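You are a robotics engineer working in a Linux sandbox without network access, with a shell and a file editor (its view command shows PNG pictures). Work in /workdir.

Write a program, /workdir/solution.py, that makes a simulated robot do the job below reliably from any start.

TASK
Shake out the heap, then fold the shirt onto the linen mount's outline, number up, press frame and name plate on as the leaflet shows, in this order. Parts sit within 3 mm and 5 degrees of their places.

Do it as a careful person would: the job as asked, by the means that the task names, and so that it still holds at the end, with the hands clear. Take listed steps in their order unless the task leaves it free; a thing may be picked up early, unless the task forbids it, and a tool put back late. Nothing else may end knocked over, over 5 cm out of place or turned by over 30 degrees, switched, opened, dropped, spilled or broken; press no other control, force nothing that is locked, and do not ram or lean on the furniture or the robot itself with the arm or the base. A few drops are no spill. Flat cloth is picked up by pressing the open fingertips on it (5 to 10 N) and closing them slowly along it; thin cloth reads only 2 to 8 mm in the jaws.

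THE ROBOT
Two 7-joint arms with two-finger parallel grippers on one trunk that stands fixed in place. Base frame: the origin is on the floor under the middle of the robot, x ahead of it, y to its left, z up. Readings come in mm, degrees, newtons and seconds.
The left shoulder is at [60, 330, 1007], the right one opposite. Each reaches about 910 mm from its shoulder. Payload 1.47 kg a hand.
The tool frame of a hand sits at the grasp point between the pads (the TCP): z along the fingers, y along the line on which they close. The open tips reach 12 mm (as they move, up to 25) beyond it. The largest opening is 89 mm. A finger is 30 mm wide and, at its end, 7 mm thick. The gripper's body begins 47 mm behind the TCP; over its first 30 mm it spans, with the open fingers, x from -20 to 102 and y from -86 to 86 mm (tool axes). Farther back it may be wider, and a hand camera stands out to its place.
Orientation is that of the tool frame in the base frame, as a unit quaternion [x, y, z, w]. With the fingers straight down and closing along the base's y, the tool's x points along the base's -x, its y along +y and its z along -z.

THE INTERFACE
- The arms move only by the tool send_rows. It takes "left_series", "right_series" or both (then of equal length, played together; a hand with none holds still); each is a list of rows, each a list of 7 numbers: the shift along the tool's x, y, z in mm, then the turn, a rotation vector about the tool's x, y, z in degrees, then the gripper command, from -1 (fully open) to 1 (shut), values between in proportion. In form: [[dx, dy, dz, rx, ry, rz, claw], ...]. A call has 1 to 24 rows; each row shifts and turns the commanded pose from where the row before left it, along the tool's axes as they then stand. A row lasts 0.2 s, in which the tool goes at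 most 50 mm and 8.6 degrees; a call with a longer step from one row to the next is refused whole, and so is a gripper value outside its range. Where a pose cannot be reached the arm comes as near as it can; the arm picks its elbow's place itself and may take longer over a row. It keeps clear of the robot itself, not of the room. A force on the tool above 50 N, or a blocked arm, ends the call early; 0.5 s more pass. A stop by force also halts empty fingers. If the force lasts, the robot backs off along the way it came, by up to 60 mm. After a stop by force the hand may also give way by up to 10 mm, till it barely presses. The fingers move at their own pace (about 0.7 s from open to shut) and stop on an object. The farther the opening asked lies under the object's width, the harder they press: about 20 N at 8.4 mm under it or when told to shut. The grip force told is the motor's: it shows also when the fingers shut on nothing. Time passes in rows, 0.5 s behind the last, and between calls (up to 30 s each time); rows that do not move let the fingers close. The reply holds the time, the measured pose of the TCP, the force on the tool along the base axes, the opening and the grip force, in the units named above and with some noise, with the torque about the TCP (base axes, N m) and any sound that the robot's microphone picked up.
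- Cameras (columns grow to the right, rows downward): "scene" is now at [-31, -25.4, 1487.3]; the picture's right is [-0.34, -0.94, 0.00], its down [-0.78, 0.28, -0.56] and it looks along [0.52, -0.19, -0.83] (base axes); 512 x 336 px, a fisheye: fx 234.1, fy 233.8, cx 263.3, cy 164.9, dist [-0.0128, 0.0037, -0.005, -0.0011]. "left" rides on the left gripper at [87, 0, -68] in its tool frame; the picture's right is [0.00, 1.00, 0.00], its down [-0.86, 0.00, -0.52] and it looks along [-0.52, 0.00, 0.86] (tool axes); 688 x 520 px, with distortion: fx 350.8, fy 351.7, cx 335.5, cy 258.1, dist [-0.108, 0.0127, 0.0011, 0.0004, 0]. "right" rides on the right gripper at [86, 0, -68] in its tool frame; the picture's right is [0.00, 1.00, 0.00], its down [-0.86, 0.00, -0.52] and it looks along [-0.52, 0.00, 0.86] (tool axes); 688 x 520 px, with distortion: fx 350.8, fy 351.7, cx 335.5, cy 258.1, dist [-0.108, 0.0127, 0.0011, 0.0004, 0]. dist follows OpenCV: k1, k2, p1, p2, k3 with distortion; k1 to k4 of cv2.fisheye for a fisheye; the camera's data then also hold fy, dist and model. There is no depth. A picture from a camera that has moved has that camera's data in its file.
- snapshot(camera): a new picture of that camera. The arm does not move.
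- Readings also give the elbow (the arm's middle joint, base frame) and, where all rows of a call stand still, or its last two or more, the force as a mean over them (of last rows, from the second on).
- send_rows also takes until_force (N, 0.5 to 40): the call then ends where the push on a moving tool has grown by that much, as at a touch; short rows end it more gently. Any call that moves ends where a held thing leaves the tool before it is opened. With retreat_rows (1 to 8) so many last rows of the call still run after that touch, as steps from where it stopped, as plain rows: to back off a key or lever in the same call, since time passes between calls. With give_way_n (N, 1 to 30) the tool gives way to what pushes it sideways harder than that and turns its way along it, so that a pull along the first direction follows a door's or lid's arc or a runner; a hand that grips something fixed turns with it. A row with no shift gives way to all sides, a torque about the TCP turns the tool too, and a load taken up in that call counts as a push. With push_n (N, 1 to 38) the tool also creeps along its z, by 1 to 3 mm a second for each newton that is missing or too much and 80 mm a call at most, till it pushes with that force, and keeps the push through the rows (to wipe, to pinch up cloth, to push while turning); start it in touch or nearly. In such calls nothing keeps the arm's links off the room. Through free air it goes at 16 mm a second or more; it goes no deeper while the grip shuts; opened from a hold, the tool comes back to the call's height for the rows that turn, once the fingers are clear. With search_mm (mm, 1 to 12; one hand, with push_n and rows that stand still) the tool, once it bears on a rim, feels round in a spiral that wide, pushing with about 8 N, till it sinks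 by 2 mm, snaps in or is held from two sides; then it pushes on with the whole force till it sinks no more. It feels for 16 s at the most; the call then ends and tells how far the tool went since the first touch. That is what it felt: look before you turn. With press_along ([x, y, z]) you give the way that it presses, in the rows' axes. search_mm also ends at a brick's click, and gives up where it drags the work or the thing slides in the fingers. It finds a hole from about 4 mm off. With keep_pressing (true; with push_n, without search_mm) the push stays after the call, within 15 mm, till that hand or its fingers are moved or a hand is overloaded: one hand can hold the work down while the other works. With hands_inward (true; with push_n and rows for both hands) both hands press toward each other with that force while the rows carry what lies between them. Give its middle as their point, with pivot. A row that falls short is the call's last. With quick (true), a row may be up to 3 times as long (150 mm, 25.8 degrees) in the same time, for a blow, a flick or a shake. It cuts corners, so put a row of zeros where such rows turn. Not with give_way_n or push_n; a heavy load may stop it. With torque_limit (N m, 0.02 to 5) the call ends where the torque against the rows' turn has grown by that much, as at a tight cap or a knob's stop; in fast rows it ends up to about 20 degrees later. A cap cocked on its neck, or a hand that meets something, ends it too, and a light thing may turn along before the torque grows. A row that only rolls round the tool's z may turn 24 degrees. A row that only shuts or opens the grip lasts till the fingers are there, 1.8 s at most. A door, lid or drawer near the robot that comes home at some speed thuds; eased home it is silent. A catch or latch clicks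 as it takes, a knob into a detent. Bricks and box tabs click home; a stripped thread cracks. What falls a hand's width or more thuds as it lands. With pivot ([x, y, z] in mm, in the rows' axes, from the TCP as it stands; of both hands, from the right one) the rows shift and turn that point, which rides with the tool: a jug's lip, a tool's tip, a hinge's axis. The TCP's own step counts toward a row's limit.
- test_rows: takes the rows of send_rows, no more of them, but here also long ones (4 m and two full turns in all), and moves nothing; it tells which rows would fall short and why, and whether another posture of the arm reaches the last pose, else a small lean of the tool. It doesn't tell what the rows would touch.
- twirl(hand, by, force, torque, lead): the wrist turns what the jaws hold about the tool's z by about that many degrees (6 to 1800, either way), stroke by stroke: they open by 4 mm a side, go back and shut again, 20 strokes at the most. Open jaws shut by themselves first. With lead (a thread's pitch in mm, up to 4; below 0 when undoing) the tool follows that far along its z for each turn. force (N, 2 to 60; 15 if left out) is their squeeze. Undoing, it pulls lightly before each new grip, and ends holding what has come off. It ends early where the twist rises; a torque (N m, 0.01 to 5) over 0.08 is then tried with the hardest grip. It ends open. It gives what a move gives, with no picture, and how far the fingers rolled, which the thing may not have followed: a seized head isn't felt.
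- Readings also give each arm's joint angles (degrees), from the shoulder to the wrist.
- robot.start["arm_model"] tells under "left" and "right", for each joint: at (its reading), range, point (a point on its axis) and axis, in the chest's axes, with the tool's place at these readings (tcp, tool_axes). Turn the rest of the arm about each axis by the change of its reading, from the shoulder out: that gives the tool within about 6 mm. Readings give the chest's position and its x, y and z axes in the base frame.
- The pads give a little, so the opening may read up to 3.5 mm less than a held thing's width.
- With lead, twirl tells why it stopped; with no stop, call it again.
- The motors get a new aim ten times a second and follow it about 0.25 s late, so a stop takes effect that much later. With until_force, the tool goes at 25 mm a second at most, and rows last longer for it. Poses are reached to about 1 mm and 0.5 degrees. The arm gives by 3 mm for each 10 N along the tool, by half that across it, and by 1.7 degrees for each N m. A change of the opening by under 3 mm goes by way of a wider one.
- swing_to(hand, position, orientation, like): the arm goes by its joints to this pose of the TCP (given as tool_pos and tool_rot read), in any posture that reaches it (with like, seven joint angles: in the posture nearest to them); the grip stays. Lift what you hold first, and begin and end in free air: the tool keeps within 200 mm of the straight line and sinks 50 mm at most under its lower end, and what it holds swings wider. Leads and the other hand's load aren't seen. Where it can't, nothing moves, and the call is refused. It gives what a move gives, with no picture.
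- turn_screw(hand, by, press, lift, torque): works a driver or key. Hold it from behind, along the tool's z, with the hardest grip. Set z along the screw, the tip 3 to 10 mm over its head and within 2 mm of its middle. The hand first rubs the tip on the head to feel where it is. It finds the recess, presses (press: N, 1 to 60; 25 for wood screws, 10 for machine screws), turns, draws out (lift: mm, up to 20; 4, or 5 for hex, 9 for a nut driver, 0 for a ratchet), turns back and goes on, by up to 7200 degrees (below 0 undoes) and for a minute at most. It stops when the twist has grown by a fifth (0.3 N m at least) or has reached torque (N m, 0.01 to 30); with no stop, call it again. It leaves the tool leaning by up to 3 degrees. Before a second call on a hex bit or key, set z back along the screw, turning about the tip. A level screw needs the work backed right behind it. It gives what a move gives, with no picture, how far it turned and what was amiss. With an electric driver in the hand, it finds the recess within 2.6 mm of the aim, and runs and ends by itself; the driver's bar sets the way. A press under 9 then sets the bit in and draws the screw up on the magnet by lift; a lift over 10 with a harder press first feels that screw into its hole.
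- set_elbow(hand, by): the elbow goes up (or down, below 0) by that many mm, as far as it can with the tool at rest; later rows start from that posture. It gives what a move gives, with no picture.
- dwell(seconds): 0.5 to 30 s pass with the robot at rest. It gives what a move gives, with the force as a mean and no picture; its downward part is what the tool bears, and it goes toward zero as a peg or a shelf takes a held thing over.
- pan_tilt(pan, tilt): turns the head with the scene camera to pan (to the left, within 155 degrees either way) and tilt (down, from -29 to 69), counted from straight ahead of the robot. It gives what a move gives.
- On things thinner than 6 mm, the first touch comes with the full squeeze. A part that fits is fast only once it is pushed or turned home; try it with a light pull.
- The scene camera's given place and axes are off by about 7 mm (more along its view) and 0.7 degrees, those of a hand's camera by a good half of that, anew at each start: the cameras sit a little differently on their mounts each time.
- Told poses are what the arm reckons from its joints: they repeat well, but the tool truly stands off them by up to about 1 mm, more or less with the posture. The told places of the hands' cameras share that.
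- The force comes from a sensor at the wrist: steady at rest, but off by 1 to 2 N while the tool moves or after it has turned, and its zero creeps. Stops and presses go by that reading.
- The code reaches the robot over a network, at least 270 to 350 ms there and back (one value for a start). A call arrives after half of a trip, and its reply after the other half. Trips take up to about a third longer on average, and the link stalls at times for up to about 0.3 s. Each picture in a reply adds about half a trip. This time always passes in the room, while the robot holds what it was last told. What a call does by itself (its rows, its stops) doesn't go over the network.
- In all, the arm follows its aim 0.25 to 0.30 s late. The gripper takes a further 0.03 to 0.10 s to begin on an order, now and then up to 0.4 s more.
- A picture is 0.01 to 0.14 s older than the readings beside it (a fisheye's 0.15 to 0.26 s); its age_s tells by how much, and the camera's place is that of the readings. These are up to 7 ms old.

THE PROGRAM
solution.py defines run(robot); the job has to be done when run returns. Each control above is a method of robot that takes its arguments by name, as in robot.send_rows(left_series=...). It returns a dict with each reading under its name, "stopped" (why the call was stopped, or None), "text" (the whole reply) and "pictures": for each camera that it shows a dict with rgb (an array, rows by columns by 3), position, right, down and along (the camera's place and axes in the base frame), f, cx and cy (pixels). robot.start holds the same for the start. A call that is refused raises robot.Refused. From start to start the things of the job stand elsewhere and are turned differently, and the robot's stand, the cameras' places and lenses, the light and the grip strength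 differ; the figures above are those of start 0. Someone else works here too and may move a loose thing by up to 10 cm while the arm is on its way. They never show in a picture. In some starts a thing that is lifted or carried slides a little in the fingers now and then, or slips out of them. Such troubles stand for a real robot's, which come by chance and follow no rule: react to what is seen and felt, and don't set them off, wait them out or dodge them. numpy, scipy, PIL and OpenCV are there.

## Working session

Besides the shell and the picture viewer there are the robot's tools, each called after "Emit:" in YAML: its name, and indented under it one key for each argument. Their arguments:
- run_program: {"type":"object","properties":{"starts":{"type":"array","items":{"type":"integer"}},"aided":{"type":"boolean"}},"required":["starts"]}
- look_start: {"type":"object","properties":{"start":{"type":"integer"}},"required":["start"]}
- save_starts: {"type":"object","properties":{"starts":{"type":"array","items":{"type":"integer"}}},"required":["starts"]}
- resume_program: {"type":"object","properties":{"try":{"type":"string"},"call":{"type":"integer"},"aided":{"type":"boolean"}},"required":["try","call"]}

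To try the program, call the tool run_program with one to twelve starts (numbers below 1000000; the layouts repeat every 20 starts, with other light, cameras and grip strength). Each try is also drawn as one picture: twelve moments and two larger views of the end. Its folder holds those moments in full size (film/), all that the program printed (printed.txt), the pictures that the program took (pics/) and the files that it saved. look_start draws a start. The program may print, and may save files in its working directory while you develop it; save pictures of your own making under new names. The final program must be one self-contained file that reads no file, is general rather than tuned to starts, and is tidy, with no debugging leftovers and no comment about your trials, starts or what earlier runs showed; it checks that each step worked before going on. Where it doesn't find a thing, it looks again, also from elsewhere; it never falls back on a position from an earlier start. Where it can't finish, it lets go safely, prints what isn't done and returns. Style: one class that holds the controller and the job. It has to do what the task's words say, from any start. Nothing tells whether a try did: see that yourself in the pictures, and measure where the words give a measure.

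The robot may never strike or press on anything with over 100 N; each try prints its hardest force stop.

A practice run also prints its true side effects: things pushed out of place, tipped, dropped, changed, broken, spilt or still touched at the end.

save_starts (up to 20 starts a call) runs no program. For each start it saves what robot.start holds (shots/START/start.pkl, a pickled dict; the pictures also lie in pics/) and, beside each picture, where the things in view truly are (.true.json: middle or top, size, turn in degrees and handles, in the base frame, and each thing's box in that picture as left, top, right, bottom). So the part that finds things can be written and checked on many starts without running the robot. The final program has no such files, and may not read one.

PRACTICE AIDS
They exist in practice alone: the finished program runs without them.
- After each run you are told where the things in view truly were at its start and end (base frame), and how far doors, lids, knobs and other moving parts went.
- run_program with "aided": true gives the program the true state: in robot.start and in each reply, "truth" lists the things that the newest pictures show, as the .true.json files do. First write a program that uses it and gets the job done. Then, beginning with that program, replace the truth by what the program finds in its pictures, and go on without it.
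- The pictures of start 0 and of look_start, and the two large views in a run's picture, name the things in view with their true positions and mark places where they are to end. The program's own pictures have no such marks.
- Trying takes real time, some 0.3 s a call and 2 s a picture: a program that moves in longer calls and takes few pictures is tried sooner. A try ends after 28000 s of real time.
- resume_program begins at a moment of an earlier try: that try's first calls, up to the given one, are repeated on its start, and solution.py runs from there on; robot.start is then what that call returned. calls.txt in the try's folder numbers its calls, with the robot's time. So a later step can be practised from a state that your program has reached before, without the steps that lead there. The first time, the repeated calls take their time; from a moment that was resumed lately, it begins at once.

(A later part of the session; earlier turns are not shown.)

```bash
cd /workdir; cat src/d_shirt.py
```

```text
    # ---- Handling cloth

    def trace(self, view, low, high, thickness=3.0):
        """The shirt as a picture shows it between two corners on the table."""
        points = grid(np.maximum(low, DESK[0]), np.minimum(high, DESK[1]), 2.0)
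        cloth, printed = cloth_masks(sample(view, at(points, self.ground(points) + thickness)), 2.0)
        return Cloth(border(cloth, points), points[cloth], points[printed]) if cloth.sum() > 400 else None

    def see_shirt(self, xy, height=520, thickness=3.0):
        """Looks down at the shirt, expected at xy, from above its middle."""
        self.park()
        for attempt in range(4):
            xy = np.clip(xy, (330, -550), (520, 450))
            view = self.look_down("left" if xy[1] > 0 else "right", xy, height)
            cloth = self.trace(view, xy - 450, xy + 450, thickness) or self.trace(self.look("scene"), *DESK)
            if cloth is None:
                xy = np.array([420, self.lane + 300 * (-1) ** attempt])
                continue
            middle = (cloth.edge.min(0) + cloth.edge.max(0)) / 2
            if cloth.edge[:, 0].max() > xy[0] + 0.44 * height:
                middle[0] = max(middle[0], xy[0] + 61)
            if attempt > 1 or np.all(np.abs(np.clip(middle, (330, -550), (520, 450)) - xy) < (60, 130)):
                return cloth
            xy = middle
        raise Mishap("the shirt is not found")

    def see_hanging(self, hands):
        """How far the shirt seems to hang below the hands, and the area of print that faces the robot."""
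        top = np.mean([self.tips(hand) for hand in hands], 0)
        plane = grid((top[1] - 200, self.table + 20), (top[1] + 200, top[2]), 3.0)
        cloth, printed = cloth_masks(sample(self.look("scene"), np.insert(plane, 0, top[0], axis=-1)), 3.0)
        if not cloth.any():
            raise Mishap("the shirt did not come up")
        return top[2] - plane[cloth][:, 1].min(), 9 * printed.sum()

    def hampered(self, spots):
        """Tells at which places the frame, the pad's steps or the table's ends are in a pinch's way."""
        return ((np.abs(beyond(self.frame, FRAME.size, spots)) < 15) | (np.abs(beyond(self.mount, PAD.size, spots) + 12) < 36)
                | (spots[..., 0] > DESK[1][0] - 45) | (spots[..., 0] < DESK[0][0] + 45))

    def touching(self, hand, spot, floor, heading, gap, lean=0.0):
        """The pose with the fingertips level and their lowest corners at that height."""
        pose = self.reach(hand, at(spot, floor), heading, (0, lean * SIDE[hand]), gap, level=True)
        return moved(pose, Z * FINGER / 2 * abs(np.sin(np.radians(pose.lean))))

    def pinch(self, spots, headings=None, gap=40.0, lean=0.0):
        """Presses the open fingertips on the cloth and closes them slowly; lean sets the wrists apart."""
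        poses = {}
        for hand, spot in spots.items():
            floor = self.ground(spot + grid((-20, -20), (21, 21), 20)).max()
            poses[hand] = self.touching(hand, spot, floor + 6, (headings or {}).get(hand), gap, lean)
        self.plan({hand: moved(pose, 110 * Z) for hand, pose in poses.items()}, 90)
        self.plan({hand: moved(pose, 12 * Z) for hand, pose in poses.items()})
        for _ in range(2):
            self.move(poses)
            self.plan(poses, rows=2)
            self.plan(self.shifted(poses, gap=0.0), rows=4)
            self.move(self.shifted(poses), push_n=6)
            poses = {hand: pose._replace(gap=gap + 25) for hand, pose in poses.items() if not self.holds(hand)}
            if not poses:
                return
            self.plan(self.shifted(poses, 20 * Z))
            self.plan(self.shifted(poses, gap=gap + 25), rows=3)
        raise Mishap("the fingers closed on nothing")

    def pinch_pair(self, left, right, lean=0.0):
        """Pinches two places, closing across the line between them."""
        spots, across = {"left": left, "right": right}, 90 + wrapped(heading_of(left - right) - 90)
        outward = {"left": across, "right": across - 180}
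        headings = {hand: outward[hand] - 180 * SIDE[hand] * (outward[hand] * SIDE[hand] > 150) for hand in HANDS}
        self.park()
        self.pinch(spots, headings, lean=lean)
        self.grip_turn = {hand: self.aim[hand].heading - across for hand in HANDS}

    def in_line(self, middle, height, span, across=90.0, lean=0.0):
        """Poses for both hands that hold an edge; across is the heading from the right hand to the left."""
        return {hand: self.reach(hand, at(middle + SIDE[hand] * span / 2 * toward(across), self.table + height),
                                 across + self.grip_turn[hand], (0, lean * SIDE[hand])) for hand in HANDS}

    def span(self):
        return np.linalg.norm(self.tips("left") - self.tips("right"))

    def shake(self, hands, rise):
        for by in (rise, -rise, rise, -rise):
            self.plan(self.shifted(hands, by * Z), 140)
        self.move(self.shifted(hands), rows=2)

    def release(self, hands, away=(0.0, 0.0)):
        """Opens the fingers, giving way so that they do not push the cloth, and lifts them off."""
        self.plan(self.shifted(hands, at(away, 0.0), gap=32.0), rows=2)
        self.plan(self.shifted(hands))
        self.plan(self.shifted(hands, at(away, 25.0)), 15)
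        self.lift_off(hands, 110)

    def put_cloth_down(self):
        """Lowers whatever cloth is held, lets go and takes the hands away."""
        self.halt()
        holding = [hand for hand in HANDS if self.holds(hand) and self.tips(hand)[2] > self.table + 130]
        with suppress(Mishap):
            if len(holding) == 1:
                self.plan(self.resting([OTHER[holding[0]]]), 90)
                self.plan({hand: self.reach(hand, at((430, self.lane), self.tips(hand)[2])) for hand in holding}, 60)
            self.move({hand: self.reach(hand, at(self.tips(hand), self.table + 120), self.aim[hand].heading) for hand in holding})
        with suppress(Mishap):
            self.release(HANDS)
            self.play()
        self.park()

    # ---- Shaking out

    def pick_tip(self, edge, distance):
        """The spot to pinch at the edge's farthest corner that the fingers can get at."""
        spots = edge + 16 * bends(edge, 30)[1]
        return spots[tip(edge, distance - 300 * self.hampered(spots))]

    def dangle(self, hand):
        """Shakes the shirt in one hand, then trails it on the table; the other hand pinches its lowest corner."""
        side, other = SIDE[hand], OTHER[hand]
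        under = np.array([430.0, side * max(side * self.lane - 150, -130)])
        self.lift_off([hand], 180)
        self.plan({hand: self.reach(hand, at(under, self.table + 600), tilt=(0, 45 * side))} | self.resting([other]), 80)
        self.shake([hand], -130)
        length = self.see_hanging([hand])[0] - 35
        end = under + (0, side * 300)
        self.plan({hand: self.reach(hand, at(under, self.table + length + 20), tilt=(0, 35 * side))}, 70)
        self.plan({hand: self.reach(hand, at(end, self.table + max(length - 230, 120)), tilt=(0, 15 * side))}, 55)
        self.plan({other: self.reach(other, at(under, self.table + 240), gap=89.0, level=True)}, 100)
        self.move(self.shifted([other]))
        cloth = self.trace(self.look(other), under - 260, under + 260)
        if cloth is None:
            raise Mishap("the shirt's lowest corner is not seen")
        self.pinch({other: self.pick_tip(cloth.edge, -side * cloth.edge[:, 1])})
        return length

    def untangle(self, cloth):
        """Passes the shirt from hand to hand by its lowest corner, till both hold it at its full length."""
        spot = self.pick_tip(cloth.edge, np.linalg.norm(cloth.edge - cloth.points.mean(0), axis=1))
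        hand = "left" if spot[1] > self.lane / 2 else "right"
        self.park()
        self.pinch({hand: spot})
        for passes in range(5):
            if self.dangle(hand) > 425 - 15 * max(passes - 2, 0) or passes == 4:
                break
            self.plan(self.shifted([hand], gap=50.0), rows=2)
            self.plan(self.shifted([hand], (0, 60 * SIDE[hand], 50)) | self.shifted([OTHER[hand]], 60 * Z), 80)
            hand = OTHER[hand]
        self.grip_turn = {"left": 0.0, "right": -180.0}

    def stretch_and_lay(self):
        """Pulls the two held corners apart, shakes the shirt and draws it out on the table."""
        span = self.span()
        self.plan({hand: moved(self.aim[hand], Z * max(self.table + 150 - self.aim[hand].place[2], 0)) for hand in HANDS}, 60)
        self.plan(self.in_line((360, self.lane), 410, span, lean=20), 70)
        self.move(self.shifted(HANDS))
        self.move({hand: moved(self.aim[hand], SIDE[hand] * (540 - span) / 2 * Y) for hand in HANDS}, 10, until_force=3)
        span = self.span() - 8
        self.plan(self.in_line((360, self.lane), 410, span, lean=20))
        self.shake(HANDS, 120)
        self.plan(self.in_line((250, self.lane), 360, span, lean=20), 60)
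        self.plan(self.in_line((615, self.lane), 110, span), 60)
        self.plan(self.in_line((640, self.lane), 20, span - 20))
        self.release(HANDS)

    def far_corners(self, edge):
        """The corner that hung lowest and the held one farthest from it, if these lie far enough apart."""
        ends = [self.pick_tip(edge, side * edge[:, 1] + edge[:, 0] / 2) for side in (1, -1)]
        depth = (edge - ends[0]) @ toward(heading_of(ends[0] - ends[1]) + 90)
        apart = np.max([np.linalg.norm(edge - end, axis=1) for end in ends], 0)
        low = self.pick_tip(edge, apart - 1000 * (depth < 0.7 * depth.max()))
        far = max(ends, key=lambda end: np.linalg.norm(end - low))
        return [low, far] if depth.max() > 150 and np.linalg.norm(far - low) > 340 else None

    def hem_spots(self, edge, heading=None):
        """The places to pinch at the hem's corners, if it shows."""
        hem = find_hem(edge, heading)
        if hem is None:
            return None
        first, second = edge[list(hem)]
        along = unit(second - first)
        inward = toward(heading_of(along) + 90)
        return [first + 18 * along + 14 * inward, second - 18 * along + 14 * inward]

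    def hang_by_hem(self, left, right):
        """Lifts the shirt by its hem and shakes it; tells whether the number faces the robot."""
        self.pinch_pair(left, right)
        span = np.linalg.norm(left - right)
        self.plan(self.shifted(HANDS, 150 * Z), 60)
        self.plan(self.in_line((360, self.lane), 530, span, lean=10), 70)
        self.shake(HANDS, -100)
        return self.see_hanging(HANDS)[1] > 500

    def swap_hands(self):
        """Lays the hem down lengthwise, and gives the places where each hand takes the other's corner."""
        span, rim = self.span(), self.mount[1] - PAD.size[1] / 2
        self.plan(self.in_line((430, rim), 470, span, 45.0, 15), 70)
        self.plan(self.in_line((450, rim + 110), 380, span, 0.0, 20), 70)
        self.plan(self.in_line((450, rim - 170), 22, span, 0.0, 20), 60)
        self.release(HANDS, (0, -8))
        return self.found(self.hem_spots(self.see_shirt(np.array([450, rim - 50])).edge, 0.0), "the hem is not seen")

    def turn_sleeves_back(self):
        """Trails the hanging shirt's back on the table, so that its sleeves do not curl under its front."""
        span = self.span()
        self.plan(self.in_line((540, self.lane), 440, span, lean=10), 60)
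        self.plan(self.in_line((270, self.lane), 150, span), 55)
        self.plan(self.in_line((250, self.lane), 480, span, lean=10), 55)

    def lay_face_down(self):
        """Draws the hanging shirt out beside the mount, the collar toward the robot and a sleeve on the linen."""
        span, lane = self.span(), self.mount[1] - PAD.size[1] / 2 - 105
        self.plan(self.in_line((215, lane), 455, span, lean=10), 50)
        self.plan(self.shifted(HANDS), rows=2)
        self.plan(self.in_line((650, lane), 45, span), 60)
        self.plan(self.in_line((670, lane), 12, span), 20)
        self.release(HANDS, (8, 0))

    def flat_pose(self, cloth, shoulders):
        """The pose of the hem, if the shirt lies spread out face down with its shoulders at least that wide."""
        far = np.percentile(cloth.points[:, 0], 98)
        guess = (far + 8, cloth.points[cloth.points[:, 0] > far - 150, 1].mean(), 180.0)
        pose, width, stray = fit_body(cloth.edge, guess, HEM, 200)
        length, collar = extent(cloth, pose)
        if abs(width - HEM) > 25 or stray > 12 or length < LENGTH - 55 or abs(collar) > 35 or abs(pose[2] - 180) > 15:
            return None
        pose[2] += np.degrees(collar / length)
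        narrowest = min(side_edge(cloth, pose, side, [length - 65])[0] for side in (1, -1))
        return pose if len(cloth.print) < 100 and narrowest > shoulders else None

    def shake_out(self):
        """Brings the shirt from any state to lie flat; gives its outline and the pose of its hem."""
        where, done = np.array([440, self.lane]), []
        for _ in range(16):
            cloth = self.see_shirt(where)
            where, hem = np.array([480, self.lane + 40]), self.hem_spots(cloth.edge)
            pose = self.flat_pose(cloth, 150 - 15 * done.count("hem"))
            if pose is not None and "hem" in done:
                return cloth, pose
            try:
                if hem and done[-3:] != ["hem"] * 3 and done[-2:] != ["hem", "mishap"]:
                    done.append("hem")
                    if self.hang_by_hem(*sorted(hem, key=lambda spot: -spot[1])):
                        self.hang_by_hem(*self.swap_hands())
                    else:
                        self.turn_sleeves_back()
                    self.lay_face_down()
                    continue
                corners_apart = done[-1:] in (["untangle"], ["corners"]) and done[-2:] != ["corners"] * 2 and self.far_corners(cloth.edge)
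                if corners_apart:
                    done.append("corners")
                    self.pinch_pair(*sorted(corners_apart, key=lambda spot: -spot[1]))
                else:
                    done.append("untangle")
                    self.untangle(cloth)
                self.stretch_and_lay()
            except Mishap:
                done.append("mishap")
                self.put_cloth_down()
        raise Mishap("the shirt does not come to lie flat")

    # ---- Folding

    def fold_over(self, targets, tilt, rest, arc):
        """Carries pinched edges over, sets them down and lets go; arc holds pairs of a share of the way and a rise."""
        starts = {hand: self.aim[hand] for hand in targets}
        ends = {hand: self.reach(hand, at(target, self.ground(target) + rest), starts[hand].heading, tilt[hand])
                for hand, target in targets.items()}
        for k in range(len(arc[min(targets)])):
            self.plan({hand: moved(between(starts[hand], ends[hand], arc[hand][k][0]), arc[hand][k][1] * Z) for hand in targets}, 30)
        self.plan(ends, 20)
        way = np.mean([unit((ends[hand].place - starts[hand].place)[:2]) for hand in targets], 0)
        self.release(targets, 5 * way)

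    def fold_side(self, cloth, pose, side):
        """Folds a sleeve and its side in; side is 1 for the one on the robot's left."""
        hand = "left" if side > 0 else "right"
        cross, length = OTHER[hand], extent(cloth, pose)[0]

        def spot(along, out):
            return placed(pose, (along, -side * out))

        along = {hand: 34.0, cross: length - 118}
        out = {h: side_edge(cloth, pose, side, [along[h]])[0] - 17 for h in HANDS}
        while out[cross] > 150 and beyond(self.frame, FRAME.size, spot(along[cross], out[cross])) < 82:
            out[cross] -= 3
        self.park()
        self.pinch({cross: spot(along[cross], out[cross])}, {cross: 0.0})
        climbed = self.ground(spot(along[cross], out[cross])) - self.table
        self.plan(self.shifted([cross], 15 * Z), 15)
        aside = at(spot(along[cross], min(out[cross] - 15, 160)), self.table + 50 + climbed / 2)
        self.plan({cross: self.reach(cross, aside, self.aim[cross].heading, (0, -35 * side))}, 30)
        self.pinch({hand: spot(along[hand], out[hand])}, {hand: 0.0})
        out[cross] += climbed / 3
        self.fold_over({h: spot(along[h], self.strip + 4 - out[h]) for h in HANDS},
                       {hand: (0, -10 * side), cross: (0, -25 * side)}, 15,
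                       {hand: ((0.1, 18), (0.4, 32), (0.75, 22)), cross: ((0.2, 35), (0.45, 42), (0.8, 22))})

    def tuck_in(self, pose, side):
        """Draws a folded side farther in where it stands out."""
        for tucks in range(4):
            cloth = self.see_shirt(placed(pose, (LENGTH / 2, 0)), thickness=7)
            places = np.arange(15, extent(cloth, pose)[0] - 20, 10)
            edge = side_edge(cloth, pose, side, places)
            self.note("edge", edge.round().astype(int).tolist())
            excess = edge.max() - self.strip / 2
            if excess < 12 or tucks == 3:
                break
            hand = "left" if placed(pose, (0, 0))[1] + 200 * side > 0 else "right"
            along = np.clip(np.average(places, weights=np.maximum(edge - edge.max() + 6, 0) * (np.abs(places - places[edge.argmax()]) < 60)), 25, places[-1] - 15)
            start = edge.max() - 28
            self.park()
            self.pinch({hand: placed(pose, (along, -side * start))}, {hand: 0.0}, gap=30.0)
            self.fold_over({hand: placed(pose, (along, -side * (start - 1.6 * excess)))}, {hand: (0, 0)}, 15, {hand: ((0.3, 12), (0.7, 12))})
        self.require(excess < 18 and np.percentile(edge, 30) > self.strip / 2 - 16, "a side is not folded straight")
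        return cloth

    def fold_hem(self, cloth, pose):
        """Folds the hem up to the collar."""
        length = extent(cloth, pose)[0]
        start = local(pose, cloth.edge)[:, 0].clip(-40, 40)
        start = np.percentile(start[start < 40], 35) + 14
        out = {hand: SIDE[hand] * (side_edge(cloth, pose, SIDE[hand], [start + 15])[0] - 26) for hand in HANDS}
        self.pinch_pair(*(placed(pose, (start, -out[hand])) for hand in HANDS), lean=12)
        end = 2 * (length - FOLDED[0]) - start
        self.fold_over({hand: placed(pose, (end, -out[hand])) for hand in HANDS}, {hand: (0, 12 * SIDE[hand]) for hand in HANDS}, 24,
                       dict.fromkeys(HANDS, ((0.12, 75), (0.4, 135), (0.65, 128), (0.9, 62))))

    def see_packet(self, xy, heading):
        """The folded shirt's outline, the pose of its fold with x toward the collar, its length and its width."""
        cloth = self.see_shirt(xy, 420, thickness=12)
        along = cloth.edge @ toward(heading)
        middle = (cloth.edge.min(0) + cloth.edge.max(0)) / 2
        guess = middle + toward(heading) * (np.percentile(along, 8) - middle @ toward(heading))
        pose, width, _ = fit_body(cloth.edge, (*guess, heading), FOLDED[1], 170)
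        return cloth, pose, extent(cloth, pose)[0], width

    def lay_on_mount(self, fold, length, width):
        """Lifts the folded shirt by its fold and draws it onto the mount, collar first, so that the number comes up."""
        span, hang, inset = width - 54, length - 25, 14
        self.pinch_pair(*(placed(fold, (inset, -SIDE[hand] * span / 2)) for hand in HANDS), lean=12)
        across = 90 + wrapped(fold[2], 180)
        for along, rise in ((0.15, 0.35), (0.5, 0.78), (0.85, 1.05)):
            self.plan(self.in_line(placed(fold, (inset + along * hang, 0)), rise * hang, span, across, 12), 35)
        self.plan(self.in_line(placed(fold, (length - 20, 0)), LINEN_TOP + hang + 45, span, across, 12), 35)
        across, touch = 90 + self.mount[2], length / 2 + 23
        self.plan(self.in_line(placed(self.mount, (touch, 0)), LINEN_TOP + hang + 45, span, across, 12), 35)
        self.move(self.shifted(HANDS), rows=3)
        for along, rise in ((0.03, 1.05), (0.2, 0.85), (0.6, 0.5), (0.92, 0.17)):
            self.plan(self.in_line(placed(self.mount, (touch - along * hang, 0)), LINEN_TOP + rise * hang, span, across, 12), 30)
        self.plan(self.in_line(placed(self.mount, (28 - length / 2, 0)), LINEN_TOP + 12, span, across, 12), 15)
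        self.release(HANDS, -5 * toward(self.mount[2]))

    def pat_in(self, edge):
        """Pushes edges that stand out beyond the outline in, with the flat of the fingers; tells whether any did."""
        q = local(self.mount, edge)
        over = np.abs(q) - np.add(FOLDED, (8, 0)) / 2
        needed = over.max() > 7
        while over.max() > 7:
            k, axis = np.unravel_index(over.argmax(), over.shape)
            along = np.abs(q[:, 1 - axis] - q[k, 1 - axis])
            outward = np.sign(q[k, axis]) * np.eye(2)[axis]
            stretch = (along < 28) & (q @ outward > abs(q[k, axis]) - 5)
            spot = q[stretch].mean(0) * np.eye(2)[1 - axis] + abs(q[k, axis]) * outward
            start, end = (self.touching("left", placed(self.mount, spot + out * outward), self.table + LINEN_TOP + 1.5,
                                        self.mount[2] - 90 * (axis == 0), 0.0) for out in (17, 2 - over[k, axis]))
            if self.aim["left"].place[2] > self.table + 200:
                self.park(["right"])
                self.swing("left", moved(start, 130 * Z))
            self.plan({"left": moved(start, 55 * Z)})
            self.plan({"left": start}, 20)
            self.plan({"left": start})
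            self.plan({"left": end}, 10)
            self.plan({"left": moved(end, at(turn(self.mount[2])[:2, :2] @ outward * 8, 0.0))})
            self.plan(self.shifted(["left"], 55 * Z), 30)
            over[(along < 42) & (q @ outward > 0), axis] = 0
        return needed

    def fold_shirt(self):
        """Shakes the shirt out, folds it as the leaflet shows and turns it over onto the mount."""
        cloth, pose = self.shake_out()
        for side in (-1, 1):
            self.fold_side(cloth, pose, side)
            cloth = self.tuck_in(pose, side)
        self.fold_hem(cloth, pose)
        fold, length, width = self.see_packet(placed(pose, (0.75 * LENGTH, 0)), pose[2])[1:]
        self.require(abs(length - FOLDED[0]) < 22 and -32 < width - FOLDED[1] < 20, "the folded shirt has not the outline's size")
        self.check_mount()
        self.lay_on_mount(fold, length, width)

    def mount_shirt(self):
        """Folds the shirt onto the mount, pats it into the outline and checks it."""
        self.fold_shirt()
        for pats in range(4):
            cloth, fold, length, width = self.see_packet(self.mount[:2], self.mount[2])
            self.require(len(cloth.print) > 150 and beyond(self.mount, FOLDED, cloth.edge).max() < 45, "the fold came apart")
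            if pats == 3 or not self.pat_in(cloth.edge):
                break
        q = local(self.mount, cloth.edge)
        sides = np.abs([q.min(0), q.max(0)]) - np.array(FOLDED) / 2
        self.note("FINAL sides", sides.round().tolist(), "size", round(length), round(width), "yaw", round(fold[2] - self.mount[2], 1), "print", local(self.mount, cloth.print).mean(0).round())
        self.require(sides.max() < 14 and sides.min() > -22 and np.abs(sides.sum(0)).max() < 22 and width > FOLDED[1] - 24
                     and abs(local(self.mount, cloth.print)[:, 1].mean()) < 22, "the shirt does not lie neatly in the outline")
```

```bash
cd /workdir; cat src/e_frame.py
```

```text
    # ---- The frame

    def set_down(self):
        """Lowers a rigid thing that is still held till it stands, and takes the hands away."""
        self.halt()
        holding = [hand for hand in HANDS if self.holds(hand)]
        with suppress(Mishap):
            if holding:
                self.move(self.shifted(holding, -130 * Z), 6, until_force=5)
        with suppress(Mishap):
            self.open_up(HANDS)
            self.play()
        self.park()

    def open_up(self, hands):
        self.plan(self.shifted(hands, gap=45.0), rows=3)
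        self.plan({hand: moved(self.aim[hand], Z * max(self.table + 230 - self.aim[hand].place[2], 0)) for hand in hands}, 35)

    def find_frame(self):
        """Looks for the frame where it was last, then all along its way."""
        way = [(400, self.mount[1] - away) for away in range(0, 900, 175)]
        self.frame, self.rim = self.locate(FRAME, self.rim, [self.frame, *sorted(way, key=lambda xy: abs(xy[1] - self.frame[1]))])

    def on_rails(self, rails, pose, heights, gap=0.0):
        """Poses astride the frame's side rails, at the given places in its plane, for a pose of the frame."""
        return {hand: Pose(at(placed(pose, spot), heights[hand]), pose[2], 0.0, 0.0, gap) for hand, spot in rails.items()}

    def grip_rails(self, rails):
        """Feels down to the glass with each hand and grips; gives the hands' heights."""
        glass = self.table + self.rim - GLASS + TIP
        over = self.on_rails(rails, self.frame, dict.fromkeys(rails, glass), 45.0)
        self.park()
        for hand, pose in over.items():
            self.swing(hand, moved(pose, 130 * Z))
        self.move({hand: moved(pose, 22 * Z) for hand, pose in over.items()}, 25)
        heights = {}
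        for hand, pose in over.items():
            if not self.move({hand: moved(pose, -24 * Z)}, 3, until_force=3):
                raise Mishap("the frame is not where it was seen")
            heights[hand] = self.aim[hand].place[2] + 0.5
            self.move(self.on_rails({hand: rails[hand]}, self.frame, heights, 45.0))
        self.plan(self.shifted(rails, gap=0.0), rows=3)
        self.move(self.shifted(rails), rows=3)
        if not all(self.holds(hand, RAIL - 6) and not self.holds(hand, RAIL + 5) for hand in rails):
            raise Mishap("the fingers missed the frame's rail")
        return heights

    def draw_frame(self):
        """Slides the frame off its board into the lane, where both hands reach it."""
        rails = {"right": (0.0, (FRAME.size[1] - RAIL) / 2)}
        self.grip_rails(rails)
        way = toward(self.frame[2] + 90) * (self.mount[1] - 360 - self.frame[1]) / toward(self.frame[2] + 90)[1]
        self.plan(self.shifted(rails, 6 * Z), 3)
        self.move(self.shifted(rails, at(way, 0.0)), 15)
        self.frame, self.rim = self.frame + (*way, 0.0), FRAME_HEIGHT
        self.move(self.shifted(rails, -25 * Z), 3, until_force=5)
        self.open_up(rails)

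    def seat_frame(self, rails, home):
        """Lowers the held frame over the linen, feels for the fit and presses it home; home are the hands' heights then."""
        def lacking():
            return max(self.aim[hand].place[2] - home[hand] for hand in HANDS)

        self.clicks = 0
        self.move(self.on_rails(rails, self.mount, {hand: home[hand] + 20 for hand in HANDS}), 12)
        self.frame, self.rim = self.mount.copy(), SEAT_TOP + FRAME_HEIGHT
        self.move(self.on_rails(rails, self.mount, {hand: home[hand] - 2 for hand in HANDS}), 2, until_force=6)
        if lacking() > 13:
            raise Mishap("the frame stands on something")
        spiral = ((0, 0), (1, 0), (1, 1), (0, 1), (-1, 1), (-1, 0), (-1, -1), (0, -1), (1, -1), (2, -0.5), (2, 0.5), (0, 0.5), (-2, 0.5), (-2, -0.5))
        for step in spiral:
            if self.clicks or lacking() < 4.5:
                break
            heights = {hand: self.aim[hand].place[2] for hand in HANDS}
            self.move(self.on_rails(rails, self.mount + (*np.multiply(step, 2.6), 0), heights), rows=3, push_n=4)
        for force in (12, 22):
            if self.clicks or lacking() > 6:
                break
            self.move(self.shifted(HANDS), rows=5, push_n=force)
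        if not self.clicks and lacking() > 1:
            raise Mishap("the frame does not click home")
        self.framed = True

    def carry_frame(self):
        """Lifts the frame with both hands, carries it over the mount and presses it on."""
        rails = {hand: SIDE[hand] * np.array([-60.0, (FRAME.size[1] - RAIL) / 2]) for hand in HANDS}
        heights = self.grip_rails(rails)
        home = dict.fromkeys(HANDS, self.table + SEAT_TOP + FRAME_HEIGHT - GLASS + TIP + 0.5)
        clear = {hand: home[hand] + LINEN_TOP - SEAT_TOP + 55 for hand in HANDS}
        self.plan(self.on_rails(rails, self.frame, {hand: heights[hand] + 8 for hand in HANDS}), 4)
        self.plan(self.on_rails(rails, self.frame + 0.15 * (self.mount - self.frame), clear), 18)
        self.move(self.on_rails(rails, self.mount, clear), 25)
        if not all(self.holds(hand, RAIL - 6) for hand in HANDS):
            raise Mishap("the frame slipped")
        self.seat_frame(rails, home)
        self.open_up(HANDS)

    def fit_frame(self):
        """Brings the frame within reach of both hands, and onto the mount."""
        self.find_frame()
        if self.frame[1] < self.mount[1] - 420:
            self.draw_frame()
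            self.find_frame()
        if self.frame[1] < self.mount[1] - 270:
            self.check_mount()
        if not self.framed:
            self.carry_frame()
            self.find_frame()
        if np.linalg.norm(self.frame[:2] - self.mount[:2]) > 20:
            self.framed = False
            raise Mishap("the frame does not sit on the mount")

    # ---- The name plate

    def find_plate(self):
        """Looks for the plate where it was last, then all along its way; sets its pose and gives what it lies on."""
        way = [(x, self.mount[1] - away) for x in (280, 500) for away in range(0, 900, 170)]
        for xy in [self.plate[:2], *sorted(way, key=lambda xy: np.linalg.norm(xy - self.plate[:2]))]:
            hand = "left" if xy[1] > 0 else "right"
            floor = max(self.ground(np.array(xy)) - self.table, BOARD_TOP)
            view = self.look_down(hand, xy, floor + 300, heading_of(np.subtract(xy, SHOULDER[hand][:2])) + 130 * SIDE[hand])
            pose = find_brass(view, self.table + floor + PLATE_HEIGHT, xy, 110)
            if pose is not None:
                self.plate = pose
                on_glass = beyond(self.frame, FRAME.size, pose[:2]) < -RAIL
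                return max(self.ground(pose[:2]) - GLASS * on_glass, self.table + BOARD_TOP)
        raise Mishap("the name plate is not found")

    def astride(self, hand, plate, height, gap=0.0):
        """A leaning pose with the fingers' lower corners at that height beside a plate; the camera looks straight down."""
        return Pose(at(plate, height + 28.7), plate[2] - 90.0 * SIDE[hand], -30.0, 0.0, gap)

    def see_plate(self, hand, floor):
        """Takes the plate's pose from a close picture, straight from above; gives how far it has rolled."""
        pose = self.astride(hand, self.plate, floor + 60, 60.0)
        pose = moved(pose, -at(axes_of(pose) @ CAMERA, 0.0))
        if self.aim[hand].place[2] > pose.place[2] + 50:
            self.swing(hand, moved(pose, 100 * Z))
        self.plan({hand: pose})
        self.move(self.shifted([hand]), rows=2)
        view, top = self.look(hand), floor + PLATE_HEIGHT - 2
        self.plate = self.found(find_brass(view, top, self.plate, 20), "the name plate is not where it was expected")
        return plate_roll(view, top, self.plate)

    def feel_down(self, hand, depth):
        self.require(self.move(self.shifted([hand], -depth * Z), 3, until_force=2.5), "nothing is felt under the hand")

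    def grip_plate(self, hand, pose, width, rises):
        """Feels down beside the plate, then rises by steps till the fingers close on just its width."""
        self.move({hand: pose}, 15)
        self.feel_down(hand, 45)
        for rise in rises:
            self.plan(self.shifted([hand], gap=pose.gap), rows=2)
            self.plan(self.shifted([hand], rise * Z), rows=2)
            self.plan(self.shifted([hand], gap=0.0), rows=3)
            self.move(self.shifted([hand]), rows=3)
            if not self.holds(hand, width + 1):
                break
        if not self.holds(hand, width - 8) or self.holds(hand, width + 1):
            self.cramped = not self.cramped
            raise Mishap("the fingers missed the name plate")
        self.cramped = False

    def shift_plate(self, hand, floor, roll):
        """Sets a toppled or hemmed-in plate down on the free table; held by its ends, it is rolled on toward its pins."""
        place = np.array([440.0, self.mount[1] - 255, 0.0])
        if roll and self.cramped:
            self.grip_plate(hand, self.astride(hand, self.plate, floor + 20, 36.0), PLATE.size[0] + 4, [0.7])
            end = self.astride(hand, place, self.table + 30)
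        else:
            first, last = {180: (25, -65), 90: (25, -65), 38: (25, -13), 0: (25, 25), -38: (-20, 22), -90: (-20, 45)}[roll]
            if first < 0 and self.plate[0] < 360:
                first = last = 25
            ahead = 19.5 * np.sin(np.radians(first)) - {180: 8.0, 90: -5.5}.get(roll, 1.0) * np.cos(np.radians(first))
            grip = Pose(at(placed(self.plate, (ahead, 0)), floor + 45), self.plate[2], first, 0.0, 76.0)
            hand, end = "left" if self.plate[1] > 150 else "right", Pose(at(place, self.table + 62), 0.0, last, 0.0, 0.0)
            self.park()
            self.swing(hand, moved(grip, 130 * Z))
            self.grip_plate(hand, grip, PLATE.size[1] + 2, [3.0])
        width = self.reading[hand + "_finger_gap"]
        self.plan(self.shifted([hand], 28 * Z), 10)
        self.plan({hand: self.aim[hand]._replace(place=at(place, self.aim[hand].place[2]), heading=end.heading)}, 30)
        self.plate = place
        self.move({hand: end}, 20)
        self.feel_down(hand, 50)
        self.plan(self.shifted([hand], gap=width + 2), rows=2)
        self.plan(self.shifted([hand], gap=width + 14), rows=3)
        self.plan(self.shifted([hand], 40 * Z), 10)
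        self.park()

    def pick_plate(self):
        """Makes sure that the plate stands on its pins and grips it above them; gives the hand and what it stood on."""
        for _ in range(7):
            floor = self.find_plate()
            pose = self.astride("right", self.plate, floor)
            arm = pose.place - WRIST * axes_of(pose)[:, 2] - SHOULDER["right"]
            hand = "right" if np.linalg.norm(arm) > EASY_REACH[0] else "left"
            self.park()
            roll = self.see_plate(hand, floor)
            if roll == 0 and not (self.cramped and floor < self.table + PAD_TOP):
                self.grip_plate(hand, self.astride(hand, self.plate, floor + 20, 34.0), PLATE.size[0], (PINS, 1.2, 1.2, 3.6, 5.2))
                return hand, floor
            self.shift_plate(hand, floor, roll)
        raise Mishap("the name plate does not stand on its pins")

    def carry_plate(self, hand, floor, seat):
        """Carries the plate to the frame, low over the table so that it has not far to fall."""
        rim = self.table + self.rim
        self.move(self.shifted([hand], 12 * Z), 3)
        if self.plate[1] < seat[1] - 270:
            self.plan({hand: self.astride(hand, self.plate + (90 * (self.plate[0] < 330), 60, 0), floor + 18)}, 30)
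            self.move({hand: self.astride(hand, seat + (90, -230, 0), floor + 18)}, 30)
            self.plate = seat + (70, -170, 0)
            self.plan({hand: self.astride(hand, seat + (50, -200, 0), rim + 16)}, 30)
        else:
            self.plan({hand: self.astride(hand, self.plate, rim + 16)}, 15)
        self.move({hand: self.astride(hand, seat + (40, 45 * SIDE[hand], 0), rim + 16)}, 30)
        self.plate = seat

    def aim_plate(self, hand, seat):
        """Sees the held plate and its holes in one picture, and gives the place that brings them together."""
        rim = self.table + self.rim
        beside = np.array([*placed(seat, (40, 45 * SIDE[hand])), seat[2]])
        self.plan({hand: self.astride(hand, beside, rim + 16)}, 25)
        self.move(self.shifted([hand]), rows=3)
        view = self.look(hand)
        held = self.found(find_rectangle(view, PLATE, rim + 16 + PLATE_HEIGHT - PINS, beside, 20), "the name plate is not seen in the fingers")
        holes = self.found(find_holes(view, rim, seat), "the frame's holes are not seen")
        return np.array([*holes[:2], seat[2]]) + beside - held[0]

    def push_down(self, hand, force, **options):
        self.move(self.shifted([hand]), rows=3, push_n=force, press_along=(-axes_of(self.aim[hand])[2]).tolist(), **options)

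    def seat_plate(self, hand, seat):
        """Feels the held plate's pins into their holes in the near rail, too lightly to tip the frame."""
        rim, clicks = self.table + self.rim, self.clicks

        def sunk():
            return self.clicks > clicks or self.aim[hand].place[2] < self.astride(hand, seat, rim + PINS / 2).place[2]

        for _ in range(3):
            target = self.aim_plate(hand, seat)
            self.plan({hand: self.astride(hand, target, rim + 16)}, 15)
            self.plan({hand: self.astride(hand, target, rim + PINS + 4)}, 5)
            self.move(self.shifted([hand]), rows=2)
            self.move(self.shifted([hand], -14 * Z), 1.5, until_force=2)
            if not sunk():
                self.push_down(hand, 6, search_mm=4)
            if sunk():
                return
            self.plan(self.shifted([hand], 10 * Z), 5)
        self.move({hand: self.astride(hand, seat + (60, 0, 0), rim + 18)}, 15)
        raise Mishap("the name plate's pins do not find their holes")

    def press_plate(self, hand, seat):
        """Presses on the plate with shut fingers while the other hand holds the frame down by its glass."""
        other, rim = OTHER[hand], self.table + self.rim
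        hold = self.reach(other, at(placed(self.frame, (60, 40 * SIDE[other])), rim - GLASS + 8), tilt=(0, 15 * SIDE[other]), gap=0.0)
        self.swing(other, moved(hold, 110 * Z))
        self.move({other: hold} | self.shifted([hand], gap=0.0), 15)
        self.feel_down(other, 22)
        self.push_down(other, 15, keep_pressing=True)
        for force in (12, 22):
            self.move(self.shifted([hand], -18 * Z), 2, until_force=force)
            flush = self.aim[hand].place[2] < self.astride(hand, seat, rim + PINS + 1).place[2]
            self.move(self.shifted([hand], 8 * Z))
            if self.clicks >= 2:
                break
        self.move(self.shifted([other], 30 * Z), 10)
        self.park([other])
        self.require(self.clicks >= 2 or flush, "the name plate does not click home")

    def fit_plate(self):
        """Carries the name plate to the frame's near rail and presses it on."""
        self.rim = SEAT_TOP + FRAME_HEIGHT
        seat = np.array([*placed(self.frame, ((RAIL - FRAME.size[0] - 1) / 2, 0)), self.frame[2]])
        hand, floor = self.pick_plate()
        self.carry_plate(hand, floor, seat)
        self.seat_plate(hand, seat)
        self.plan(self.shifted([hand], gap=30.0), rows=3)
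        self.move(self.shifted([hand], 16 * Z), 8)
        if self.clicks < 2:
            self.press_plate(hand, seat)
        self.see_plate(hand, self.table + self.rim - PINS)
        self.require(np.linalg.norm(self.plate[:2] - seat[:2]) < 6, "the name plate is not at its place")
        self.park()

    # ---- The job

    def persist(self, step, recover, tries):
        """Tries a step till it works; gives the last mishap if it never does."""
        for _ in range(tries):
            try:
                return step()
            except Mishap as mishap:
                last = mishap
                recover()
        return last

    def run(self):
        steps = [("finding the mount and the frame", self.survey, self.halt, 4),
                 ("folding the shirt onto the mount", self.mount_shirt, self.put_cloth_down, 8),
                 ("pressing the frame on", self.fit_frame, self.set_down, 8),
                 ("pressing the name plate on", self.fit_plate, self.set_down, 8)]
        for k, (_, step, recover, tries) in enumerate(steps):
            mishap = self.persist(step, recover, tries)
            if mishap:
                print(f"Not done: {'; '.join(left[0] for left in steps[k:])} ({mishap}).")
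                return
        print("The shirt is framed and the name plate is on.")
```

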